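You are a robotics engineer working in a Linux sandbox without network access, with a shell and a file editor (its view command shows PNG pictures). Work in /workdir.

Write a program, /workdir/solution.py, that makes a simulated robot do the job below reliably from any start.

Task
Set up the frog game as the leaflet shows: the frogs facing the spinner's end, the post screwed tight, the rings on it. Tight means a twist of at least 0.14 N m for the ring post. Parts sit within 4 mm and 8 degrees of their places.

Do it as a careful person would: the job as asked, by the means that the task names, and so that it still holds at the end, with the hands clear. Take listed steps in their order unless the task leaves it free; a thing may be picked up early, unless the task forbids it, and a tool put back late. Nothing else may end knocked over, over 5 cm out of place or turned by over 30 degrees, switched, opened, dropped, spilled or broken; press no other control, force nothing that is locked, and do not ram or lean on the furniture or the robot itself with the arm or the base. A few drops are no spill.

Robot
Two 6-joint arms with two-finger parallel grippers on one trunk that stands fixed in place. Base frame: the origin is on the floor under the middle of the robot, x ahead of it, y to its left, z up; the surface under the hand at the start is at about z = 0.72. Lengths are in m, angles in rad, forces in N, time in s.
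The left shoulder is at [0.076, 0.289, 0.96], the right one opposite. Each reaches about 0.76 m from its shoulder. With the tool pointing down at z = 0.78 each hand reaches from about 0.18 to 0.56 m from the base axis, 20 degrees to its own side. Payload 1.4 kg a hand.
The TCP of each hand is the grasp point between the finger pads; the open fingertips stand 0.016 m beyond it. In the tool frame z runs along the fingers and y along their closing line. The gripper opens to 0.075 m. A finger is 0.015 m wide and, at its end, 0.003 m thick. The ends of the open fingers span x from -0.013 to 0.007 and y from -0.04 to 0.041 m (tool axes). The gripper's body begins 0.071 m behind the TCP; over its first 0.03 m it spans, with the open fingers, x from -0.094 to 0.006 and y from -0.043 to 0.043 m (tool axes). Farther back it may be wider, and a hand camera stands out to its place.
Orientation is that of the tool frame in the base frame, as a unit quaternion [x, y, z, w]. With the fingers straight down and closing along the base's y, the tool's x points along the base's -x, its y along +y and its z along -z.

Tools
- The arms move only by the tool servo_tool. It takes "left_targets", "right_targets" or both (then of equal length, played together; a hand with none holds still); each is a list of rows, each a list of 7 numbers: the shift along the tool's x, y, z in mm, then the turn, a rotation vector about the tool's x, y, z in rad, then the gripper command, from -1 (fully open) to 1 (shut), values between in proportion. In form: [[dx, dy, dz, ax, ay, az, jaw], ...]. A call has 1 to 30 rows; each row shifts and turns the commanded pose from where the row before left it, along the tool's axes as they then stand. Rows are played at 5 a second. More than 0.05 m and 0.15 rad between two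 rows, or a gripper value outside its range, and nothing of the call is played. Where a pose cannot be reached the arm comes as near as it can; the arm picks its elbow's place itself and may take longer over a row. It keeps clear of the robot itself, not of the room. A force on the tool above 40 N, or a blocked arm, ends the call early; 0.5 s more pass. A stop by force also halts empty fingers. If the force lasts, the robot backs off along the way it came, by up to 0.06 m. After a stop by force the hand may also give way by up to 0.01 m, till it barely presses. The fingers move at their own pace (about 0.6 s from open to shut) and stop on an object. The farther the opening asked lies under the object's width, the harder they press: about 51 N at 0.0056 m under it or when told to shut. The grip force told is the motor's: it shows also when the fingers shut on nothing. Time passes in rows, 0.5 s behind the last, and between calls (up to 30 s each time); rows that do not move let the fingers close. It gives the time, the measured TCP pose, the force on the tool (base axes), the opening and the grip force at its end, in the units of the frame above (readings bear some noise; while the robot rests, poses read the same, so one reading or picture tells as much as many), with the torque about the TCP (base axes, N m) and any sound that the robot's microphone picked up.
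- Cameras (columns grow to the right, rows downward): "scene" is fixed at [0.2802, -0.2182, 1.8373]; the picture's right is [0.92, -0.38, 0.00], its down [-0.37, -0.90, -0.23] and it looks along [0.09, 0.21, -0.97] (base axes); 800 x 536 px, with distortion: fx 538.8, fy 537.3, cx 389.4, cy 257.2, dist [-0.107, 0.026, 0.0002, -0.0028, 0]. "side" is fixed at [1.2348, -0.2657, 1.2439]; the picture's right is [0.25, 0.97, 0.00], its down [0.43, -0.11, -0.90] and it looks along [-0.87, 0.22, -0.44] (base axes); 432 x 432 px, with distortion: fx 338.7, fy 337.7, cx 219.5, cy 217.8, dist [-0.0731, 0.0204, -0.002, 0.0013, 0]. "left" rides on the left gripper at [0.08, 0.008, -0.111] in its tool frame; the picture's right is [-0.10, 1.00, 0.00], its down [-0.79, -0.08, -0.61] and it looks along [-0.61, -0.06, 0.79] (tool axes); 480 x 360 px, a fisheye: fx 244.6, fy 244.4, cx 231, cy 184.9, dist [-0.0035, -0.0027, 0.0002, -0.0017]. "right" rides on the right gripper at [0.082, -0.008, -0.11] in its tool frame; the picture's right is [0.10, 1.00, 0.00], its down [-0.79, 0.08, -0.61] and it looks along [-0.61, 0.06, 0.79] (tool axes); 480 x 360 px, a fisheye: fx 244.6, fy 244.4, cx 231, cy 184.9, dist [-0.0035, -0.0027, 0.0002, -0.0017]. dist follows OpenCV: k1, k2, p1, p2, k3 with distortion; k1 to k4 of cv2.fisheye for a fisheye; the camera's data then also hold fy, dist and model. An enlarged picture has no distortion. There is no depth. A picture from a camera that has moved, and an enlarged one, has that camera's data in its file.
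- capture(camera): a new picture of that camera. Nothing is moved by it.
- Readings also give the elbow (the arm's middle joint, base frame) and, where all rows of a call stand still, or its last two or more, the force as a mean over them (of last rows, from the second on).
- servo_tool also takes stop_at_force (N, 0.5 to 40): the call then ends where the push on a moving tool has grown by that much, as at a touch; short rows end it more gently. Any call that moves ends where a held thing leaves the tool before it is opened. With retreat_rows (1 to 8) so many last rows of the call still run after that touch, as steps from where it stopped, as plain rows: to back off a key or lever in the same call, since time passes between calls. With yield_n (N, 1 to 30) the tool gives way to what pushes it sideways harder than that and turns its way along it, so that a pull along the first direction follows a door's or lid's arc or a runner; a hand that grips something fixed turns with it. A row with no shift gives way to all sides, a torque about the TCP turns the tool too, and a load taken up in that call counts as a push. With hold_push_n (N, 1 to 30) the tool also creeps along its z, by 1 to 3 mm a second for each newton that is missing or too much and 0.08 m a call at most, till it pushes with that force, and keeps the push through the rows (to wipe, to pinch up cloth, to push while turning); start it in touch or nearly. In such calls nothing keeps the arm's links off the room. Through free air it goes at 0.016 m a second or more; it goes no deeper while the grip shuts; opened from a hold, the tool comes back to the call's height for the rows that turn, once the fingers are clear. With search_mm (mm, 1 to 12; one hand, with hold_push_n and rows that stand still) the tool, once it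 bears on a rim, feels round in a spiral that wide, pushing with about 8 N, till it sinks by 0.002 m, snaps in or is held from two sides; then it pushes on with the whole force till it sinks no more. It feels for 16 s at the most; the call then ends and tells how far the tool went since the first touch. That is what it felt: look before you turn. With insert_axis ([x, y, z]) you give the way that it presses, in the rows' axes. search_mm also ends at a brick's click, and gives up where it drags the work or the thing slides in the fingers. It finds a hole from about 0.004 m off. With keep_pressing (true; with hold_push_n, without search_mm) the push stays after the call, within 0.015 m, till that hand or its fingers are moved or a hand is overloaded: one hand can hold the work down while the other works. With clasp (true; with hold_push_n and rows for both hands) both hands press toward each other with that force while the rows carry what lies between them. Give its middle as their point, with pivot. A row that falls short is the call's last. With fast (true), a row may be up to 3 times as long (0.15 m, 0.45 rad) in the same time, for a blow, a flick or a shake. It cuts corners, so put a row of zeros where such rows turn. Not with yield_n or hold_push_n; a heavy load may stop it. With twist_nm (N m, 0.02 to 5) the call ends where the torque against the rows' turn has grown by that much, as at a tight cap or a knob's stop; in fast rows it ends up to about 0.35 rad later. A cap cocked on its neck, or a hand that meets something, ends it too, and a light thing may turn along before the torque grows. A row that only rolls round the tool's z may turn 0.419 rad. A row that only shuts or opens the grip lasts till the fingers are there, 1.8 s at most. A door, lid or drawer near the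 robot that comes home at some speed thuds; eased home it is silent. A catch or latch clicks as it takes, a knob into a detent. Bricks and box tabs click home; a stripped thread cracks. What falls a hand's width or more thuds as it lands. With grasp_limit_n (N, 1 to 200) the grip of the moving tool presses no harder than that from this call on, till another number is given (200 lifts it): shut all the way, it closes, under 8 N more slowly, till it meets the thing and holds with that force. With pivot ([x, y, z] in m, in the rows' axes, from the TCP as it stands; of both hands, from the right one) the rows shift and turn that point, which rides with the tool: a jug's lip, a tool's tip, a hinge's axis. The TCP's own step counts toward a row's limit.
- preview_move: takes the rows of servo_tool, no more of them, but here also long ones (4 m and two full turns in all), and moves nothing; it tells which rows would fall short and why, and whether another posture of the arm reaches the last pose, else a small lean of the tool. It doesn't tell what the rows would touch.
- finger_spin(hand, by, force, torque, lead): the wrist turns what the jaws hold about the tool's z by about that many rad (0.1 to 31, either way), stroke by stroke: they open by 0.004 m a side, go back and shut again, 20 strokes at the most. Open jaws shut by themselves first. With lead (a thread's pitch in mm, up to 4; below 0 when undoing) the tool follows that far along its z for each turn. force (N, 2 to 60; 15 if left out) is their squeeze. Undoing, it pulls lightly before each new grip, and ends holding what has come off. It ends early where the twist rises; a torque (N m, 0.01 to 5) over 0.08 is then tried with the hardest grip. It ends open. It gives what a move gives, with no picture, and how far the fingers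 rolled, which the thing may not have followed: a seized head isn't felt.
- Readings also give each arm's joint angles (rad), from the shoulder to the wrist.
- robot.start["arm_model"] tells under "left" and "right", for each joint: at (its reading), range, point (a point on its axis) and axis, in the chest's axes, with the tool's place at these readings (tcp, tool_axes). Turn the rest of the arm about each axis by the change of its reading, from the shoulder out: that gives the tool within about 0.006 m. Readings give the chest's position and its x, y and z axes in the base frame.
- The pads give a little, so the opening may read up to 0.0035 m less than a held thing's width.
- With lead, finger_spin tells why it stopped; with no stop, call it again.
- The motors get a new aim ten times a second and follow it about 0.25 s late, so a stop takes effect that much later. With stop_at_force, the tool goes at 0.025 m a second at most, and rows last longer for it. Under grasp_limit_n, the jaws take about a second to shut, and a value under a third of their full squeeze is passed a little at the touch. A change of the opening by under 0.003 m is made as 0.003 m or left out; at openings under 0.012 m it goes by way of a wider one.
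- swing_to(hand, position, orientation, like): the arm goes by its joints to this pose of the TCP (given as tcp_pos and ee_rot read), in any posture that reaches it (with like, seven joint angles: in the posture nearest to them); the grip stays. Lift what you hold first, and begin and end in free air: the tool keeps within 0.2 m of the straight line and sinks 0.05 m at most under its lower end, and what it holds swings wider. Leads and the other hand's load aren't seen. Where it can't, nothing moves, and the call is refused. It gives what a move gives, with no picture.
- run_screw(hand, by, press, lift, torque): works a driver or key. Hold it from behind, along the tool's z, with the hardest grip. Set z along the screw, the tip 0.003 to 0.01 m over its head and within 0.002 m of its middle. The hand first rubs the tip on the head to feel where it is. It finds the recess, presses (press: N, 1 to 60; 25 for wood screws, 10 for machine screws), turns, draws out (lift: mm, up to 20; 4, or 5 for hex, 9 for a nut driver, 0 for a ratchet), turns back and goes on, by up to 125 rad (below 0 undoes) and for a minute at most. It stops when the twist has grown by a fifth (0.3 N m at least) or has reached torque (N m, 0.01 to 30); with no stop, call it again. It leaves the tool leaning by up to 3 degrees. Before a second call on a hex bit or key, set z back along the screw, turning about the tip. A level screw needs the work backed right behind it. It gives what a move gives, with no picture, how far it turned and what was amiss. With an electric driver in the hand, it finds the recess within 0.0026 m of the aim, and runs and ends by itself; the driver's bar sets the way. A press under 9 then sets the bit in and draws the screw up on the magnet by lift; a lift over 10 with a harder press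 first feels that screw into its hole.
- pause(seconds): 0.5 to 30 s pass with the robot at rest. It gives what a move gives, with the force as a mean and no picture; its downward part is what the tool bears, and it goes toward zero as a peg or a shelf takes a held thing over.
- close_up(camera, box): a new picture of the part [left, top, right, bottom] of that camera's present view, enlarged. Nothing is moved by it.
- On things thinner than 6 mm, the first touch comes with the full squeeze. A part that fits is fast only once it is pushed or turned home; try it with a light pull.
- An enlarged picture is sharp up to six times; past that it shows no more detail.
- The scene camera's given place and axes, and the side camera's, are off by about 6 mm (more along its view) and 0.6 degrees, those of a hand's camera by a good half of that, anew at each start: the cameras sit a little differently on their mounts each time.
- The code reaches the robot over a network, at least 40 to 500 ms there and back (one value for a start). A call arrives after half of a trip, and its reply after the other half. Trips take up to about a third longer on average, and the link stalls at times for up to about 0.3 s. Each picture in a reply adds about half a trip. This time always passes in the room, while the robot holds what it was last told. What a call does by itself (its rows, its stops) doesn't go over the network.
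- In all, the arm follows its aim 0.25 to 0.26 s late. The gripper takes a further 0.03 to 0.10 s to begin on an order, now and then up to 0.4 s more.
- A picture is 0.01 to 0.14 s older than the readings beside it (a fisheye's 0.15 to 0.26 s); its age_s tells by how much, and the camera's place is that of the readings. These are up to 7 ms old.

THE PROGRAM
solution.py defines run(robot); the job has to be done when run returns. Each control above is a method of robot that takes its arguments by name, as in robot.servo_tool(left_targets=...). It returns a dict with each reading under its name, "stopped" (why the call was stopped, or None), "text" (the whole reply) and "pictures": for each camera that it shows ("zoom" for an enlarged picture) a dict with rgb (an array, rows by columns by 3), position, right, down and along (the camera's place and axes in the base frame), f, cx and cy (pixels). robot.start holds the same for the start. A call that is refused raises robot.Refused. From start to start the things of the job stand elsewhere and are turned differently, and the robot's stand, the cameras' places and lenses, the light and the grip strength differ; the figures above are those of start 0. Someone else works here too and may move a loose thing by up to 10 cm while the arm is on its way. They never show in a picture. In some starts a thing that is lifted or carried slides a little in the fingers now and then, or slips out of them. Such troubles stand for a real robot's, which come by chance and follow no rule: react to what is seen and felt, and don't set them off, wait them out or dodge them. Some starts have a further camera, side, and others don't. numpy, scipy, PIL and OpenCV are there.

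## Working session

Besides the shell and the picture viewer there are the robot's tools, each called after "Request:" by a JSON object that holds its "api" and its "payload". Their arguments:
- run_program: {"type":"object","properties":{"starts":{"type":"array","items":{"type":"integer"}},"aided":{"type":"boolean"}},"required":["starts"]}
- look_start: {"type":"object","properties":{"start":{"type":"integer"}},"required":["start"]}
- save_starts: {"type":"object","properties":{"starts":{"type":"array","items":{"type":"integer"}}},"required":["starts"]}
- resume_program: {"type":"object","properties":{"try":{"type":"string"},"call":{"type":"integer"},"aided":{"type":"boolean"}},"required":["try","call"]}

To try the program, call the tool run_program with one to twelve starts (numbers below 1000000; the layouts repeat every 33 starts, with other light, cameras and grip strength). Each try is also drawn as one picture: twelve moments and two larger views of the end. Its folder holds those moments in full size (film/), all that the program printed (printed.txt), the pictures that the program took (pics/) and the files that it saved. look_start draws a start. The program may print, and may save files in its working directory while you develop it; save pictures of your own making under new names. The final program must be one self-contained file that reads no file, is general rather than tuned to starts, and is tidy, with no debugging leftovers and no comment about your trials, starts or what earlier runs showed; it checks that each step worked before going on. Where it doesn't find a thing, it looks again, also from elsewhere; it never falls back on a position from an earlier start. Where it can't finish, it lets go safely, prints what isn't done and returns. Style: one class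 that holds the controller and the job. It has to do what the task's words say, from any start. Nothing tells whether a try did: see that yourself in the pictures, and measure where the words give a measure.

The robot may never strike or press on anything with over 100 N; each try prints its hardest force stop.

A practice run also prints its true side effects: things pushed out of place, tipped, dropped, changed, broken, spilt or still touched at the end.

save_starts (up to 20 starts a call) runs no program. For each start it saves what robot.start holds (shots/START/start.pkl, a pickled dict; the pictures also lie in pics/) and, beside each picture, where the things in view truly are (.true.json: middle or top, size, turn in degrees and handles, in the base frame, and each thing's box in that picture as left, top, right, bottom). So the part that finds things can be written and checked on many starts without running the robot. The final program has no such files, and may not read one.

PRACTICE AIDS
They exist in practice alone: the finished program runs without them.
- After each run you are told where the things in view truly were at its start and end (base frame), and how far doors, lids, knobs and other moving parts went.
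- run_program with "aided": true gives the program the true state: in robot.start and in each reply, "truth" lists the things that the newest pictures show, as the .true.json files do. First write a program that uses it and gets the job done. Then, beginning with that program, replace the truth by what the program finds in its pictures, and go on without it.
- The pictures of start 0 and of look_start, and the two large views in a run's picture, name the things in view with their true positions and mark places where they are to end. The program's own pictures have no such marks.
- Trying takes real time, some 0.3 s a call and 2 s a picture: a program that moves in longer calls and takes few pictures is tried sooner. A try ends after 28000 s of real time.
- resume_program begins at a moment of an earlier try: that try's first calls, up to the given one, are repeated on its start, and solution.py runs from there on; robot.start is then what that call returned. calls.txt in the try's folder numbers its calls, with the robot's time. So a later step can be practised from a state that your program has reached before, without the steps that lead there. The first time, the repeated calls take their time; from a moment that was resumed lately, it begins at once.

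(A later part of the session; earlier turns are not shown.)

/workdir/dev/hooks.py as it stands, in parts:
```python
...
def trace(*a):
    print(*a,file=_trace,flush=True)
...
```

Request:
{"api": "resume_program", "payload": {"try": "045_start3", "call": 401}}

```text
start 3: the program crashed; ended at 849 s after 0 calls; force stops 0; side effects: rana frog right is still touched; picture: runs/047_start3/film.png
truly, at the start (base frame, m): green game deck middle [0.452, 0.384, 0.76], turned -99.0 degrees; blue lane divider middle [0.487, -0.08, 0.748], turned 4.0 degrees; red side board middle [0.492, -0.155, 0.763], turned 4.0 degrees; blue lane divider middle [0.489, -0.117, 0.748], turned 4.0 degrees; red side board middle [0.495, -0.193, 0.763], turned 4.0 degrees; yellow back board middle [0.498, -0.231, 0.783], turned 4.0 degrees; game leg middle [0.266, 0.443, 0.77], turned -98.0 degrees; game leg middle [0.259, 0.392, 0.77], turned -98.0 degrees; game leg middle [0.252, 0.34, 0.77], turned -98.0 degrees; game leg middle [0.244, 0.289, 0.77], turned -98.0 degrees; large brass frog middle [0.477, -0.378, 0.749], turned -111.0 degrees; small brass frog middle [0.216, -0.114, 0.742], turned 173.0 degrees; small brass frog middle [0.306, -0.124, 0.742], turned 2.0 degrees; paddle spinner middle [0.373, -0.371, 0.73], turned -75.0 degrees; brass throwing ring middle [0.207, 0.018, 0.724], turned -178.0 degrees; brass throwing ring middle [0.43, -0.289, 0.724], turned 41.0 degrees
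truly, at the end (base frame, m): green game deck middle [0.404, 0.1, 0.823], turned -90.0 degrees; blue lane divider middle [0.404, 0.068, 0.752], turned 0.0 degrees; red side board middle [0.493, -0.156, 0.763], turned 4.0 degrees; blue lane divider middle [0.405, 0.132, 0.752], turned 0.0 degrees; red side board middle [0.495, -0.194, 0.763], turned 4.0 degrees; yellow back board middle [0.498, -0.232, 0.783], turned 4.0 degrees; game leg middle [0.321, -0.002, 0.775], turned -90.0 degrees; game leg middle [0.322, 0.204, 0.775], turned 180.0 degrees; game leg middle [0.488, 0.203, 0.775], turned 0.0 degrees; large brass frog middle [0.441, 0.061, 0.837], turned 93.0 degrees; small brass frog middle [0.216, -0.114, 0.742], turned 173.0 degrees; small brass frog middle [0.14, -0.533, 1.018], turned -159.0 degrees; paddle spinner middle [0.373, -0.371, 0.73], turned -75.0 degrees; brass throwing ring middle [0.207, 0.018, 0.724], turned -178.0 degrees; brass throwing ring middle [0.43, -0.289, 0.724], turned 41.0 degrees; brass throwing ring middle [0.262, -0.061, 0.724], turned 87.0 degrees
Traceback (most recent call last):
  File "solution.py", line 2379, in run
    g,tag=begin(robot)
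          ~~~~~^^^^^^^
  File "solution.py", line 2360, in begin
    assert abs(float(f[:-4].split('_')[-1])-clock)<4.0,(f,clock)
           ^^^^^^^^^^^^^^^^^^^^^^^^^^^^^^^^^^^^^^^^^^^
AssertionError: ('/workdir/runs/045_start3/ck_0401_10_841.40.pkl', 848.9)
```

```bash
cat /tmp/f2.txt | tail -2
```

```text
114 ok 35s [530.  15.] DRAGr40 [-32.  -1.] -7 la:r13/44R>r2/34
115 ok 40s [526.  96.] DRAGl30 [-25. -16.] -1 ba:r5/74 si:r5/66
```

Request:
{"api": "resume_program", "payload": {"try": "041_start3", "call": 328}}

```text
start 3: the program ran to its end; ended at 1230 s after 257 calls; force stops 0; side effects: none; picture: runs/048_start3/film.png
truly, at the start (base frame, m): green game deck middle [0.452, 0.384, 0.76], turned -99.0 degrees; blue lane divider middle [0.487, -0.08, 0.748], turned 4.0 degrees; red side board middle [0.492, -0.155, 0.763], turned 4.0 degrees; blue lane divider middle [0.489, -0.117, 0.748], turned 4.0 degrees; red side board middle [0.495, -0.193, 0.763], turned 4.0 degrees; yellow back board middle [0.498, -0.231, 0.783], turned 4.0 degrees; game leg middle [0.266, 0.443, 0.77], turned -98.0 degrees; game leg middle [0.259, 0.392, 0.77], turned -98.0 degrees; game leg middle [0.252, 0.34, 0.77], turned -98.0 degrees; game leg middle [0.244, 0.289, 0.77], turned -98.0 degrees; large brass frog middle [0.477, -0.378, 0.749], turned -111.0 degrees; small brass frog middle [0.216, -0.114, 0.742], turned 173.0 degrees; small brass frog middle [0.306, -0.124, 0.742], turned 2.0 degrees; paddle spinner middle [0.373, -0.371, 0.73], turned -75.0 degrees; brass throwing ring middle [0.207, 0.018, 0.724], turned -178.0 degrees; brass throwing ring middle [0.43, -0.289, 0.724], turned 41.0 degrees
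truly, at the end (base frame, m): green game deck middle [0.403, 0.099, 0.823], turned -90.0 degrees; blue lane divider middle [0.404, 0.068, 0.752], turned 0.0 degrees; red side board middle [0.403, 0.202, 0.85], turned -1.0 degrees; blue lane divider middle [0.405, 0.132, 0.752], turned 0.0 degrees; red side board middle [0.402, -0.004, 0.85], turned -1.0 degrees; yellow back board middle [0.488, 0.098, 0.87], turned 90.0 degrees; game leg middle [0.487, -0.004, 0.775], turned 180.0 degrees; game leg middle [0.321, -0.003, 0.775], turned -90.0 degrees; game leg middle [0.322, 0.203, 0.775], turned 180.0 degrees; game leg middle [0.488, 0.202, 0.775], turned 0.0 degrees; large brass frog middle [0.439, 0.098, 0.842], turned -90.0 degrees; small brass frog middle [0.443, 0.039, 0.835], turned -91.0 degrees; small brass frog middle [0.443, 0.158, 0.835], turned -90.0 degrees; paddle spinner middle [0.356, 0.097, 0.832], turned -91.0 degrees; brass throwing ring middle [0.276, 0.015, 0.775], turned 136.0 degrees; brass throwing ring middle [0.276, 0.015, 0.766], turned 125.0 degrees
DONE
```

```bash
cd /workdir; grep -vE "locate|stroke|  other" runs/048*/trace.txt | cut -c1-190
```

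```text
resumed /workdir/runs/041_start3/ck_0328_8_684.70.pkl
[328 685s] plan large frog hand=right cost=2.23 rest=False tilt=34.0 rough=False
[334 703s] at grip miss=[ 0.12 -0.34  0.77  0.2   0.02  0.08]
[335 705s] shut width=43.2 force=53.2 miss=[-0.29 -0.26  0.54 -0.06  0.05 -0.06]
[338 712s] held large frog sup=0.71 n=318 sh=0.97 off=[-0.18 -0.39  0.37 -0.04 -0.03 -0.  ] slid=False
[340 716s] held large frog sup=0.73 n=318 sh=0.97 off=[-0.16 -0.81  0.53 -0.29 -0.06  0.04] slid=False
[341 719s] over     low=[-4.63 -4.7   9.88] high=[-4.52 -4.81 13.04] rot=[ 2.82  4.11 -0.24] sides=[ 1 -1]
[342 721s] landed   low=[-5.1  -4.82  2.62] high=[-4.99 -4.59  5.73] rot=[3.27 4.06 0.19] sides=[ 1 -1]
[343 723s] corner   low=[ 4.13  1.31 -0.68] high=[4.21 1.57 1.94] rot=[2.78 3.42 0.26] sides=[ 1 -1]
[344 725s] level    low=[ 4.16  1.89 -1.23] high=[ 4.16  2.13 -1.49] rot=[ 2.74 -0.33  0.32] sides=[ 1 -1]
[345 726s] edge     low=[-0.1   2.56 -1.33] high=[-0.1   2.87 -1.55] rot=[ 2.27 -0.27  0.41] sides=[ 1 -1]
[346 728s] upright  low=[1.6 1.  0.5] high=[1.6  1.06 0.12] rot=[-0.21 -0.5   0.07] sides=[ 1 -1]
[347 729s] home     low=[0.11 1.3  1.02] high=[0.11 1.29 0.81] rot=[-0.29 -0.27 -0.02] sides=[ 1 -1]
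[350 732s] inspect sup=0.82 n=313 sh=0.89 off=[ 0.22 -0.23 -0.49 -0.05 -0.16 -0.17]
== checkpoint 9 call 350 cpu 15
[350 732s] plan small frog hand=right cost=3.47 rest=False tilt=50.0 rough=False
[355 751s] at grip miss=[-0.62  0.1   0.51  0.11 -0.06 -0.16]
[356 753s] shut width=29.0 force=53.0 miss=[-0.6  -0.84 -1.2   0.32  0.14 -0.15]
[359 762s] held small frog sup=0.73 n=195 sh=0.98 off=[ 0.08 -0.48  0.81 -0.35  0.12  0.04] slid=False
[364 770s] over     low=[-3.22 -4.6   8.44] high=[-3.07 -4.62 11.5 ] rot=[ 3.92  5.84 -0.25] sides=[ 1 -1]
[365 771s] landed   low=[-3.88 -4.5   3.44] high=[-3.72 -4.46  6.59] rot=[ 4.29  6.01 -0.16] sides=[ 1 -1]
[366 774s] corner   low=[ 1.88  0.97 -1.46] high=[2.06 1.06 1.81] rot=[ 3.88  6.26 -0.03] sides=[ 1 -1]
[367 775s] level    low=[ 1.89  2.16 -1.76] high=[ 1.89  2.32 -1.87] rot=[ 3.78 -0.2   0.29] sides=[ 1 -1]
[368 777s] edge     low=[-1.69  2.22 -0.45] high=[-1.69  2.47 -0.43] rot=[3.63 0.06 0.46] sides=[ 1 -1]
[369 779s] upright  low=[ 0.12  0.84 -1.19] high=[ 0.12  1.15 -1.23] rot=[-0.1  -0.08  0.59] sides=[ 1 -1]
[370 780s] home     low=[-0.52  0.47 -1.37] high=[-0.52  0.63 -1.39] rot=[-0.11 -0.05  0.3 ] sides=[ 1 -1]
[373 783s] inspect sup=0.79 n=212 sh=0.88 off=[ 0.7  -0.17 -0.19  0.53 -0.46 -0.04]
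== checkpoint 10 call 373 cpu 30
[373 783s] plan small frog hand=right cost=7.48 rest=True tilt=30.0 rough=False
[378 803s] at grip miss=[ 0.53 -0.32  0.78 -0.05  0.05  0.04]
[379 804s] shut width=33.3 force=53.4 miss=[ 0.58 -0.47  0.99 -0.05  0.15  0.05]
[380] REPLY stopped in row 9 (right hand): the held thing left the tool; the commanded pose is now the measured one []
[381 807s] TROUBLE the right arm was stopped: stopped in row 9 (right hand): the held thing left the tool; the commanded pose is now the measured one 
[384 812s] spot small frog sup=0.82 n=184 sh=1.00 at=[247.65 -98.38 737.57]
[384 812s] plan small frog hand=right cost=7.79 rest=True tilt=26.0 rough=False
[390 836s] at grip miss=[ 0.2  -0.99  0.12  0.13  0.07  0.14]
[391 837s] shut width=33.3 force=53.4 miss=[ 0.49 -0.72 -0.71 -0.05 -0.12  0.13]
[394 845s] held small frog sup=0.84 n=195 sh=0.98 off=[ 0.77  0.12 -0.02  0.79 -0.11 -0.08] slid=False
[398 851s] plan small frog hand=right cost=1.85 rest=False tilt=26.0 rough=False
[400 856s] plan small frog hand=right cost=1.85 rest=False tilt=26.0 rough=False
[405 862s] at grip miss=[-0.09 -0.15 -0.09  0.05 -0.08 -0.02]
[406 864s] shut width=29.0 force=53.0 miss=[-0.2  -0.24 -0.26  0.26 -0.13 -0.  ]
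[409 870s] held small frog sup=0.79 n=228 sh=0.92 off=[-0.38 -0.87  0.59  0.19  0.32 -0.25] slid=False
[411 874s] over     low=[-4.12 -3.26  9.18] high=[-3.96 -3.25 12.22] rot=[ 3.79  5.83 -0.17] sides=[ 1 -1]
[412 876s] landed   low=[-4.31 -3.98  1.88] high=[-4.16 -3.9   4.94] rot=[ 3.93  5.85 -0.06] sides=[ 1 -1]
[413 878s] corner   low=[ 3.1  -1.01 -1.27] high=[ 3.24 -0.87  1.65] rot=[4.34 5.58 0.06] sides=[ 1 -1]
[414 880s] level    low=[ 3.24 -0.39 -1.44] high=[ 3.24 -0.31 -1.61] rot=[ 4.54 -0.32  0.17] sides=[ 1 -1]
[415 881s] edge     low=[-0.16  0.37 -1.53] high=[-0.16  0.54 -1.6 ] rot=[ 3.85 -0.12  0.33] sides=[ 1 -1]
[416 883s] upright  low=[ 0.78  0.15 -0.23] high=[ 0.78  0.22 -0.31] rot=[ 0.01 -0.16  0.14] sides=[ 1 -1]
[417 884s] home     low=[ 0.62 -0.79 -0.01] high=[ 0.62 -0.88 -0.14] rot=[ 0.05 -0.23 -0.18] sides=[ 1 -1]
[420 887s] inspect sup=0.85 n=214 sh=0.88 off=[-0.02  0.37 -0.41  0.1  -0.17 -0.62]
== checkpoint 11 call 420 cpu 65
[420 887s] plan spinner hand=right cost=1.83 rest=False tilt=20.0 rough=False
[424 896s] at grip miss=[ 0.07  0.63 -0.09 -0.04 -0.01 -0.12]
[425 898s] shut width=52.6 force=52.5 miss=[-0.16  1.01  0.   -0.02  0.01 -0.38]
[428 906s] held spinner sup=0.93 n=156 sh=0.90 off=[-0.15 -0.47  0.43  0.81  0.37 -0.3 ] slid=False
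[429 909s] over     off=[-0.11 -0.84 22.51  0.13 -0.06  0.05]
[430 911s] landed   off=[ 0.37  0.54  5.86  0.14 -0.02 -0.11]
[431 912s] home     off=[-0.6  -0.85 -0.17  0.18  0.03 -0.02]
[434 915s] inspect sup=0.91 n=158 sh=0.83 off=[ 1.61  1.36 -0.22 75.91 -0.52 -0.59]
== checkpoint 12 call 434 cpu 72
[434 915s] plan back board hand=right cost=2.72 rest=False tilt=50.0 rough=False
[438 924s] edge-on sup=0.73 n=85 sh=0.61 off=[-0.01 -0.86 -0.55  0.01 -0.09  0.03]
[439 926s] at grip miss=[-0.47  0.24  1.02  0.01 -0.06  0.05]
[440 928s] shut width=5.1 force=52.9 miss=[ 0.5  -0.39  0.67  0.14 -0.08  0.11]
[443 935s] held back board sup=0.77 n=107 sh=0.67 off=[-1.46  0.79 -1.74  0.68 -0.08 -0.69] slid=False
[444 938s] over     low=[-4.44 -3.22 23.84] high=[-4.35 -5.24 29.12] rot=[20.01  1.64 -0.98] sides=[ 1 -1]
[445 939s] landed   low=[-2.11 -2.15 13.63] high=[-2.01 -4.37 18.77] rot=[19.66  1.59 -1.04] sides=[ 1 -1]
[446 942s] corner   low=[ 3.36 -0.97 11.7 ] high=[ 3.42 -3.2  15.91] rot=[20.31  1.27 -0.99] sides=[ 1 -1]
[447 943s] level    low=[ 4.06 -1.02 12.09] high=[ 4.08 -3.31 11.04] rot=[20.29 -0.49 -0.7 ] sides=[ 1 -1]
[448 945s] edge     low=[ 1.19  0.2  11.98] high=[ 1.19 -0.76 11.5 ] rot=[19.66 -0.22 -0.29] sides=[ 1 -1]
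[449 947s] upright  low=[2.11 1.33 5.97] high=[2.13 0.62 3.79] rot=[-0.36 -0.74 -0.24] sides=[ 1 -1]
[450 948s] home     low=[-0.21  0.87 -2.48] high=[-0.2   1.41 -3.06] rot=[-0.35 -0.2   0.18] sides=[ 1 -1]
[454 955s] inspect sup=0.86 n=175 sh=0.65 off=[ 0.58 -0.69 -0.26 -0.46 -0.01  0.08]
== checkpoint 13 call 454 cpu 79
[454 955s] plan side board hand=right cost=3.7 rest=False tilt=58.0 rough=False
[458 967s] edge-on sup=0.72 n=124 sh=0.96 off=[-0.15 -1.04  0.72  0.38  0.31  0.05]
[460 970s] at grip miss=[-0.44 -0.1   0.71  0.27 -0.21  0.05]
[461 971s] shut width=5.0 force=52.9 miss=[-1.79  0.81  0.35 -0.08 -0.18 -0.07]
[464 979s] held side board sup=0.68 n=63 sh=0.69 off=[-0.81 -0.33  0.13 -0.1   0.18 -0.31] slid=False
[466 982s] held side board sup=0.69 n=55 sh=0.66 off=[-1.22  0.74  0.41  0.07 -0.07  0.5 ] slid=False
[471 989s] over     low=[-3.53 -1.75 13.89] high=[-3.42 -3.72 19.02] rot=[20.04 -2.09  1.25] sides=[-1 -1]
[472 990s] landed   low=[-3.17 -1.49  8.17] high=[-3.05 -3.52 13.39] rot=[19.89 -2.12  1.28] sides=[-1 -1]
[473 992s] corner   low=[ 3.53 -2.77  6.1 ] high=[ 3.68 -6.2  11.34] rot=[20.55 -2.01  1.91] sides=[-1 -1]
[474 994s] level    low=[ 4.87 -2.28  6.82] high=[ 4.92 -6.05  5.83] rot=[20.38  0.72  1.57] sides=[-1 -1]
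[475 996s] edge     low=[ 2.21 -0.31  6.25] high=[ 2.22 -1.85  5.54] rot=[19.48  0.43  0.62] sides=[-1 -1]
[476 997s] upright  low=[3.43 1.26 1.25] high=[ 3.45 -0.19 -0.58] rot=[-0.6   0.8   0.65] sides=[-1 -1]
[477 999s] home     low=[ 1.21  0.32 -0.55] high=[ 1.21 -0.09 -0.75] rot=[-0.28  0.09  0.18] sides=[-1 -1]
[481 1005s] inspect sup=0.95 n=154 sh=0.69 off=[-0.35 -0.25  0.15 -0.28 -0.25 -0.76]
== checkpoint 14 call 481 cpu 88
[481 1005s] plan side board hand=right cost=1.14 rest=False tilt=18.0 rough=False
[485 1013s] edge-on sup=0.84 n=179 sh=1.00 off=[ 0.84  2.78 -0.07 -0.32  0.19  0.15]
[486 1016s] at grip miss=[ 0.26 -0.23 -0.29 -0.26  0.12  0.12]
[487 1017s] shut width=5.1 force=53.2 miss=[ 0.1   0.03 -0.17 -0.18  0.04  0.01]
[490 1022s] held side board sup=0.88 n=81 sh=0.52 off=[ 0.11 -0.35 -0.66 -0.55 -0.39 -0.11] slid=False
[492 1027s] over     low=[-3.42 -1.73 13.99] high=[-3.31 -3.34 18.95] rot=[19.69 -2.04  1.08] sides=[-1 -1]
[493 1028s] landed   low=[-3.21 -2.58 11.21] high=[-3.12 -4.33 15.72] rot=[19.86 -1.83  1.11] sides=[-1 -1]
[494 1030s] corner   low=[ 3.44 -1.84  7.9 ] high=[ 3.52 -4.39 11.61] rot=[20.48 -1.42  1.41] sides=[-1 -1]
[495 1032s] level    low=[ 3.92 -1.46  7.56] high=[ 3.94 -3.24  5.84] rot=[20.76  0.89  0.64] sides=[-1 -1]
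[496 1034s] edge     low=[1.32 0.88 6.53] high=[ 1.33 -0.03  4.91] rot=[19.98  0.78  0.27] sides=[-1 -1]
[497 1036s] upright  low=[2.39 1.48 2.48] high=[2.4  0.98 1.  ] rot=[-0.33  0.65  0.22] sides=[-1 -1]
[498 1037s] home     low=[ 1.9  -0.03  0.85] high=[ 1.9   0.05 -0.3 ] rot=[ 0.02  0.51 -0.03] sides=[-1 -1]
[502 1043s] inspect sup=1.00 n=136 sh=0.65 off=[-0.63 -0.1  -0.03 -0.29 -0.14 -0.47]
== checkpoint 15 call 502 cpu 96
[502 1043s] plan ring hand=left cost=3.63 rest=False tilt=0.0 rough=False
[512 1072s] at grip miss=[ 0.01 -0.65 -1.29  0.12  0.03 -0.09]
[513 1073s] shut width=27.5 force=53.0 miss=[ 0.3  -1.21 -1.17  0.18  0.08 -0.08]
[516 1079s] held ring sup=0.82 n=128 sh=0.86 off=[ 0.13 -1.22  0.01 -0.1  -0.08 -0.  ] slid=False
[518 1083s] over     off=[-0.17  0.41 20.16  0.16 -0.06 -0.14]
[519 1085s] landed   off=[ 0.05 -0.3   4.42  0.03 -0.01 -0.16]
[520 1086s] home     off=[-0.05 -0.48 -2.07  0.04  0.12 -0.1 ]
[520 1086s] ring down=-30.0 left=2.0
[524 1091s] inspect sup=0.00 n=0 sh=0.00 off=[0. 0. 0. 0. 0. 0.]
[526 1096s] inspect sup=0.81 n=100 sh=0.68 off=[ 0.21  1.44  0.25 -0.03  0.22  0.  ]
== checkpoint 16 call 526 cpu 108
[526 1096s] plan ring hand=right cost=4.12 rest=False tilt=8.0 rough=False
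[532 1118s] at grip miss=[ 0.14  0.27 -0.4  -0.02 -0.02 -0.19]
[533 1119s] shut width=27.7 force=53.7 miss=[-0.53  2.07 -0.3  -0.28 -0.14 -0.03]
[537 1130s] held ring sup=0.87 n=131 sh=0.89 off=[-0.23 -0.62  0.28 -0.    0.04  0.  ] slid=False
[538 1132s] over     off=[ 1.03 -0.34 20.09 -0.08 -0.22  0.16]
[539 1134s] landed   off=[-0.57  0.09  3.9   0.1   0.06 -0.34]
[540 1135s] home     off=[-0.38 -0.29 -3.19 -0.02 -0.12 -0.28]
[540 1135s] ring down=-8.0 left=16.0
[544 1139s] inspect sup=1.00 n=9 sh=0.06 off=[-0.75  0.5  -0.1  -0.01 -0.    0.  ]
== checkpoint 17 call 544 cpu 119
[544 1139s] plan ring hand=right cost=3.87 rest=False tilt=8.0 rough=False
[548 1155s] at grip miss=[-0.61 -0.83 -0.42  0.   -0.16 -0.11]
[549 1157s] shut width=27.4 force=53.0 miss=[-0.64  0.13 -0.29 -0.16 -0.14 -0.09]
[552 1163s] held ring sup=0.80 n=134 sh=0.91 off=[ 0.27  0.97 -0.29 -0.13 -0.05  0.  ] slid=False
[553 1165s] over     off=[ 0.98 -0.21 19.29  0.14 -0.33 -0.05]
[554 1167s] landed   off=[-0.6   0.25  5.02  0.25  0.17 -0.02]
[555 1168s] home     off=[-0.21 -0.04 -1.63  0.12 -0.06  0.02]
[555 1168s] ring down=0.0 left=14.0
[559 1172s] inspect sup=0.96 n=28 sh=0.19 off=[-0.96  0.8  -0.27  0.03  0.07 -0.  ]
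== checkpoint 18 call 559 cpu 128
[559 1172s] plan ring hand=left cost=7.18 rest=False tilt=24.0 rough=False
[569 1202s] at grip miss=[-0.82  0.22 -2.85 -0.17 -0.54 -0.02]
[570 1203s] shut width=27.0 force=52.6 miss=[ 0.36 -3.81 -2.3   0.69 -0.13 -0.5 ]
[573 1210s] held ring sup=0.88 n=121 sh=0.88 off=[-0.62  0.07  0.1  -0.18 -0.04  0.  ] slid=False
[577 1215s] over     off=[-0.28  0.03 19.83 -0.13  0.   -0.03]
[578 1217s] landed   off=[-0.22 -0.42  6.31  0.19  0.11  0.03]
[579 1218s] home     off=[-0.42 -0.45 -0.64  0.09  0.11 -0.01]
[579 1218s] ring down=-4.0 left=2.0
[583 1222s] inspect sup=0.95 n=98 sh=0.73 off=[-0.4   1.24 -0.01 -0.15 -0.23 -0.  ]
== checkpoint 19 call 583 cpu 138
[585 1230s] end 
```

View /workdir/runs/048_start3/film.png

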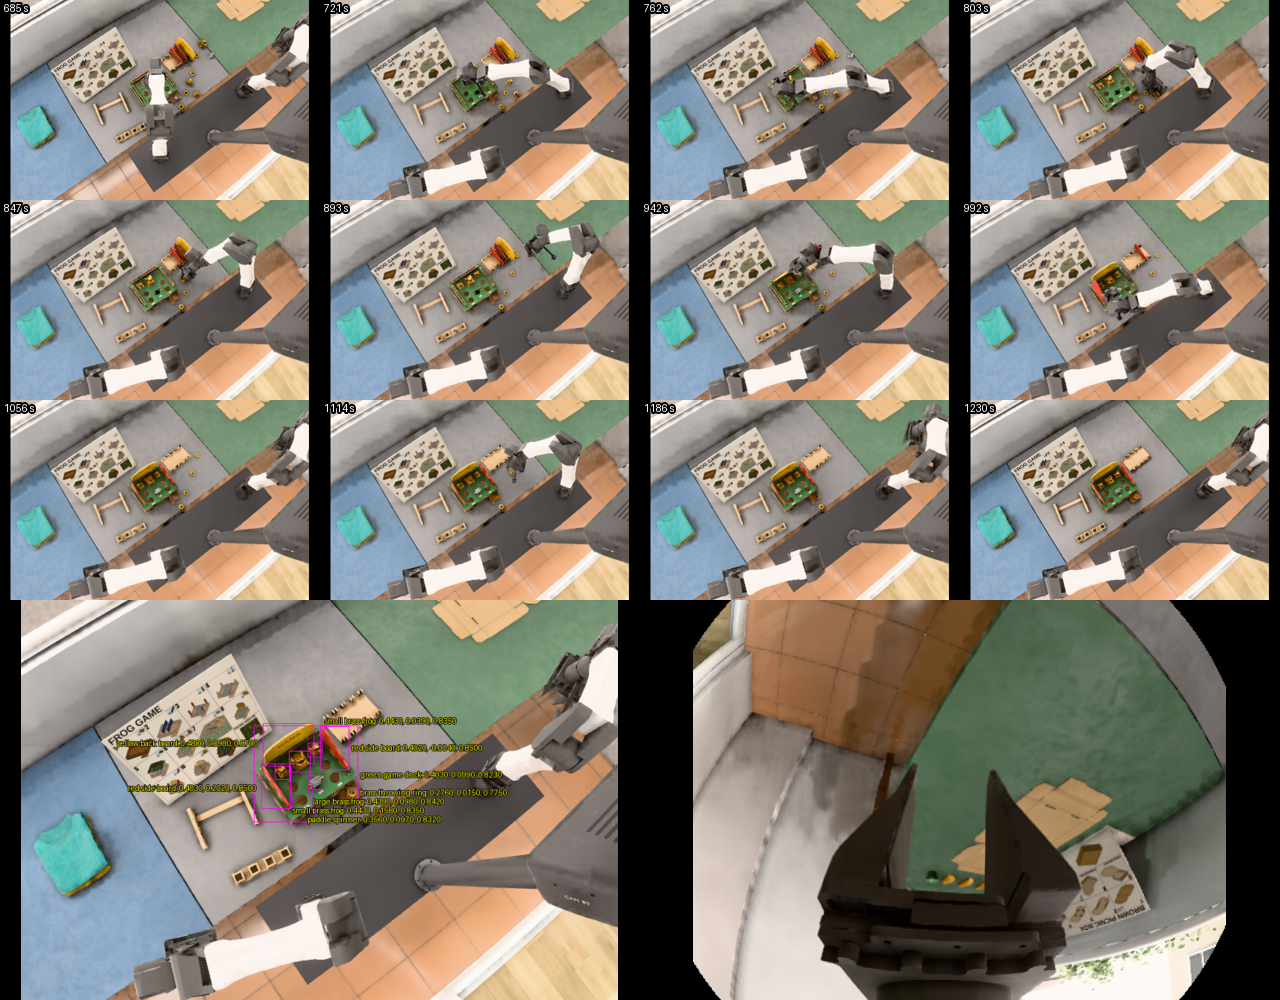

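Request:
{"api": "run_program", "payload": {"starts": [12]}}

```text
start 12: the program ran to its end; ended at 1418 s after 646 calls; force stops 0; side effects: none; picture: runs/049_start12/film.png
truly, at the start (base frame, m): green game deck middle [0.489, 0.43, 0.76], turned -90.0 degrees; blue lane divider middle [0.515, -0.096, 0.748], turned -4.0 degrees; red side board middle [0.509, -0.172, 0.763], turned -4.0 degrees; blue lane divider middle [0.512, -0.134, 0.748], turned -4.0 degrees; red side board middle [0.507, -0.21, 0.763], turned -4.0 degrees; yellow back board middle [0.504, -0.248, 0.783], turned -4.0 degrees; game leg middle [0.34, 0.415, 0.77], turned -102.0 degrees; game leg middle [0.329, 0.364, 0.77], turned -102.0 degrees; game leg middle [0.318, 0.313, 0.77], turned -102.0 degrees; game leg middle [0.307, 0.262, 0.77], turned -102.0 degrees; large brass frog middle [0.308, -0.08, 0.749], turned 145.0 degrees; small brass frog middle [0.381, -0.115, 0.742], turned 177.0 degrees; small brass frog middle [0.269, 0.064, 0.742], turned -95.0 degrees; paddle spinner middle [0.66, -0.32, 0.73], turned -84.0 degrees; brass throwing ring middle [0.295, -0.159, 0.724], turned 3.0 degrees; brass throwing ring middle [0.313, -0.263, 0.724], turned 100.0 degrees
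truly, at the end (base frame, m): green game deck middle [0.452, 0.099, 0.823], turned -91.0 degrees; blue lane divider middle [0.451, 0.067, 0.752], turned -1.0 degrees; red side board middle [0.454, 0.202, 0.85], turned -1.0 degrees; blue lane divider middle [0.453, 0.131, 0.752], turned -1.0 degrees; red side board middle [0.449, -0.004, 0.85], turned -1.0 degrees; yellow back board middle [0.537, 0.097, 0.87], turned 89.0 degrees; game leg middle [0.538, 0.2, 0.775], turned -91.0 degrees; game leg middle [0.533, -0.006, 0.775], turned -91.0 degrees; game leg middle [0.367, -0.003, 0.775], turned 179.0 degrees; game leg middle [0.372, 0.203, 0.775], turned 179.0 degrees; large brass frog middle [0.488, 0.098, 0.842], turned -91.0 degrees; small brass frog middle [0.493, 0.159, 0.835], turned -91.0 degrees; small brass frog middle [0.491, 0.038, 0.835], turned -91.0 degrees; paddle spinner middle [0.404, 0.098, 0.832], turned -91.0 degrees; brass throwing ring middle [0.322, 0.016, 0.757], turned -133.0 degrees; brass throwing ring middle [0.323, 0.016, 0.748], turned -22.0 degrees
DONE
```

```bash
cd /workdir; cat > w/tr.sh <<'E'
#!/bin/bash
grep -E "TROUBLE|plan|drag|pull|watch|checkpoint|REPLY|tight|slid=True|jiggled|astray=True|misfits|spot|ring down|FAILED|Error" runs/$1*/trace.txt | cut -c1-${2:-150}
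E
chmod +x w/tr.sh; w/tr.sh 049 | grep -v "drag pull"
```

```text
[8 9s] spot ring sup=0.90 n=150 sh=1.00 at=[ 373.15 -314.06  720.  ]
[8 9s] spot small frog sup=0.84 n=291 sh=1.00 at=[ 380.15 -123.17  720.  ]
[8 9s] spot ring sup=0.91 n=150 sh=1.00 at=[ 311.89 -270.85  720.  ]
[8 9s] spot ring sup=0.87 n=151 sh=1.00 at=[ 370.  -224.7  720. ]
[8 9s] spot ring sup=0.88 n=151 sh=1.00 at=[ 294.02 -166.03  720.  ]
[9 9s] spot spinner sup=0.69 n=168 sh=0.74 at=[ 657.8  -330.56  729.9 ]
[9 9s] spot post sup=0.78 n=202 sh=1.00 at=[ 463.36 -341.38  733.6 ]
[10 9s] spot large frog sup=0.81 n=420 sh=1.00 at=[306.99 -87.37 720.  ]
[10 9s] spot small frog sup=0.81 n=289 sh=1.00 at=[269.45  56.5  720.  ]
[21 62s] misfits m=[1.86 0.83 0.91 0.58 1.45] off=[ -6.88  10.76   9.32 -26.95  24.31  25.25] base=[ 5.16 -5.8   3.53  1.81 -8.53  0.  ]
[33 94s] misfits m=[0.84 1.11 0.79 0.68 0.75] off=[-14.8    1.83   2.65  37.13  15.91 -13.42] base=[  8.34 -20.27  -3.01 -13.53  -3.2    0.  ]
== checkpoint -1 call 33 cpu 37
== checkpoint 0 call 33 cpu 38
[33 94s] plan divider hand=right cost=2.15 rest=False tilt=34.0 rough=False
== checkpoint 1 call 58 cpu 44
[58 143s] plan divider hand=right cost=1.57 rest=False tilt=26.0 rough=False
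== checkpoint 2 call 79 cpu 49
[79 183s] plan leg hand=left cost=1.4 rest=False tilt=18.0 rough=False
== checkpoint 3 call 100 cpu 51
[100 224s] plan leg hand=left cost=1.82 rest=False tilt=34.0 rough=False
[110 244s] held leg sup=0.91 n=130 sh=0.80 off=[ 0.33  2.48 -0.65 -3.26  0.13  0.06] slid=True
[132 286s] jiggled  low=[-0.09  0.76  7.79] high=[-0.09  0.64  7.89] rot=[ 0.23 -0.3  -0.38] sides=[-1  1]
[138 296s] watch sup=0.89 n=29 sh=0.12 off=[  0.86   7.75 -49.13  -9.24  -0.23  -0.03]
[174 359s] spot leg sup=0.77 n=185 sh=0.96 at=[347.   351.59 720.  ]
[174 359s] plan leg hand=left cost=2.49 rest=False tilt=34.0 rough=False
[186 381s] held leg sup=0.91 n=149 sh=0.98 off=[  2.25 -29.41   5.87 -11.9   -1.02   0.72] slid=True
[188 386s] watch sup=0.80 n=162 sh=0.65 off=[ 0.79 -1.66  1.2  -2.74 -0.3   1.63]
== checkpoint 4 call 204 cpu 63
[204 414s] plan leg hand=left cost=0.89 rest=False tilt=10.0 rough=False
== checkpoint 5 call 223 cpu 66
[223 449s] plan leg hand=left cost=0.62 rest=False tilt=2.0 rough=False
== checkpoint 6 call 242 cpu 68
[242 483s] plan post hand=right cost=9.64 rest=True tilt=2.5 rough=False
[257 521s] plan post hand=right cost=5.59 rest=True tilt=47.5 rough=False
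[269 556s] plan post hand=right cost=0.83 rest=False tilt=0.0 rough=False
[330 708s] tighten angle=0.02 M=0.26 w=22.8
[331 709s] tighten angle=0.04 M=0.32 w=22.8
== checkpoint 7 call 333 cpu 91
[333 712s] plan deck hand=left cost=1.23 rest=False tilt=10.0 rough=False
== checkpoint 8 call 351 cpu 103
[351 753s] plan large frog hand=left cost=4.7 rest=True tilt=2.0 rough=False
[366 793s] plan large frog hand=left cost=1.18 rest=False tilt=18.0 rough=False
== checkpoint 9 call 387 cpu 119
[387 831s] plan small frog hand=right cost=5.29 rest=True tilt=18.0 rough=False
[400 876s] plan small frog hand=left cost=1.96 rest=False tilt=18.0 rough=False
[403 889s] TROUBLE the small frog is not seen where it was 
[406 895s] spot small frog sup=0.83 n=282 sh=1.00 at=[ 358.88 -119.58  720.  ]
[406 895s] plan small frog hand=left cost=3.97 rest=False tilt=18.0 rough=False
== checkpoint 10 call 428 cpu 147
[428 938s] plan small frog hand=left cost=6.83 rest=True tilt=26.0 rough=False
[440 974s] plan small frog hand=left cost=1.83 rest=False tilt=26.0 rough=False
== checkpoint 11 call 462 cpu 167
[462 1016s] plan spinner hand=right cost=2.94 rest=False tilt=40.0 rough=False
[475 1045s] held spinner sup=0.85 n=172 sh=0.91 off=[-0.1  -7.21  2.86  2.89 -0.3   0.2 ] slid=True
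== checkpoint 12 call 484 cpu 177
[484 1062s] plan back board hand=right cost=3.54 rest=False tilt=58.0 rough=False
== checkpoint 13 call 506 cpu 185
[506 1112s] plan side board hand=left cost=3.66 rest=False tilt=58.0 rough=False
== checkpoint 14 call 533 cpu 195
[533 1175s] plan side board hand=right cost=1.61 rest=False tilt=18.0 rough=False
== checkpoint 15 call 554 cpu 202
[554 1222s] plan ring hand=right cost=1.09 rest=False tilt=16.0 rough=False
[572 1264s] ring down=-32.0 left=0.0
== checkpoint 16 call 576 cpu 211
[576 1270s] plan ring hand=right cost=1.09 rest=False tilt=16.0 rough=False
[595 1315s] ring down=-24.0 left=0.0
[599 1321s]   other sup=0.87 n=105 sh=0.72 off=[ 1.03  2.66  5.02  5.44 -2.1  -0.18] z=[2.72 1.14 6.48] astray=True
== checkpoint 17 call 601 cpu 221
[601 1325s] plan ring hand=right cost=1.12 rest=False tilt=16.0 rough=False
[618 1366s] ring down=-14.0 left=0.0
== checkpoint 18 call 622 cpu 228
[622 1371s] plan ring hand=right cost=1.12 rest=False tilt=16.0 rough=False
[639 1402s] ring down=-6.0 left=0.0
== checkpoint 19 call 643 cpu 233
```

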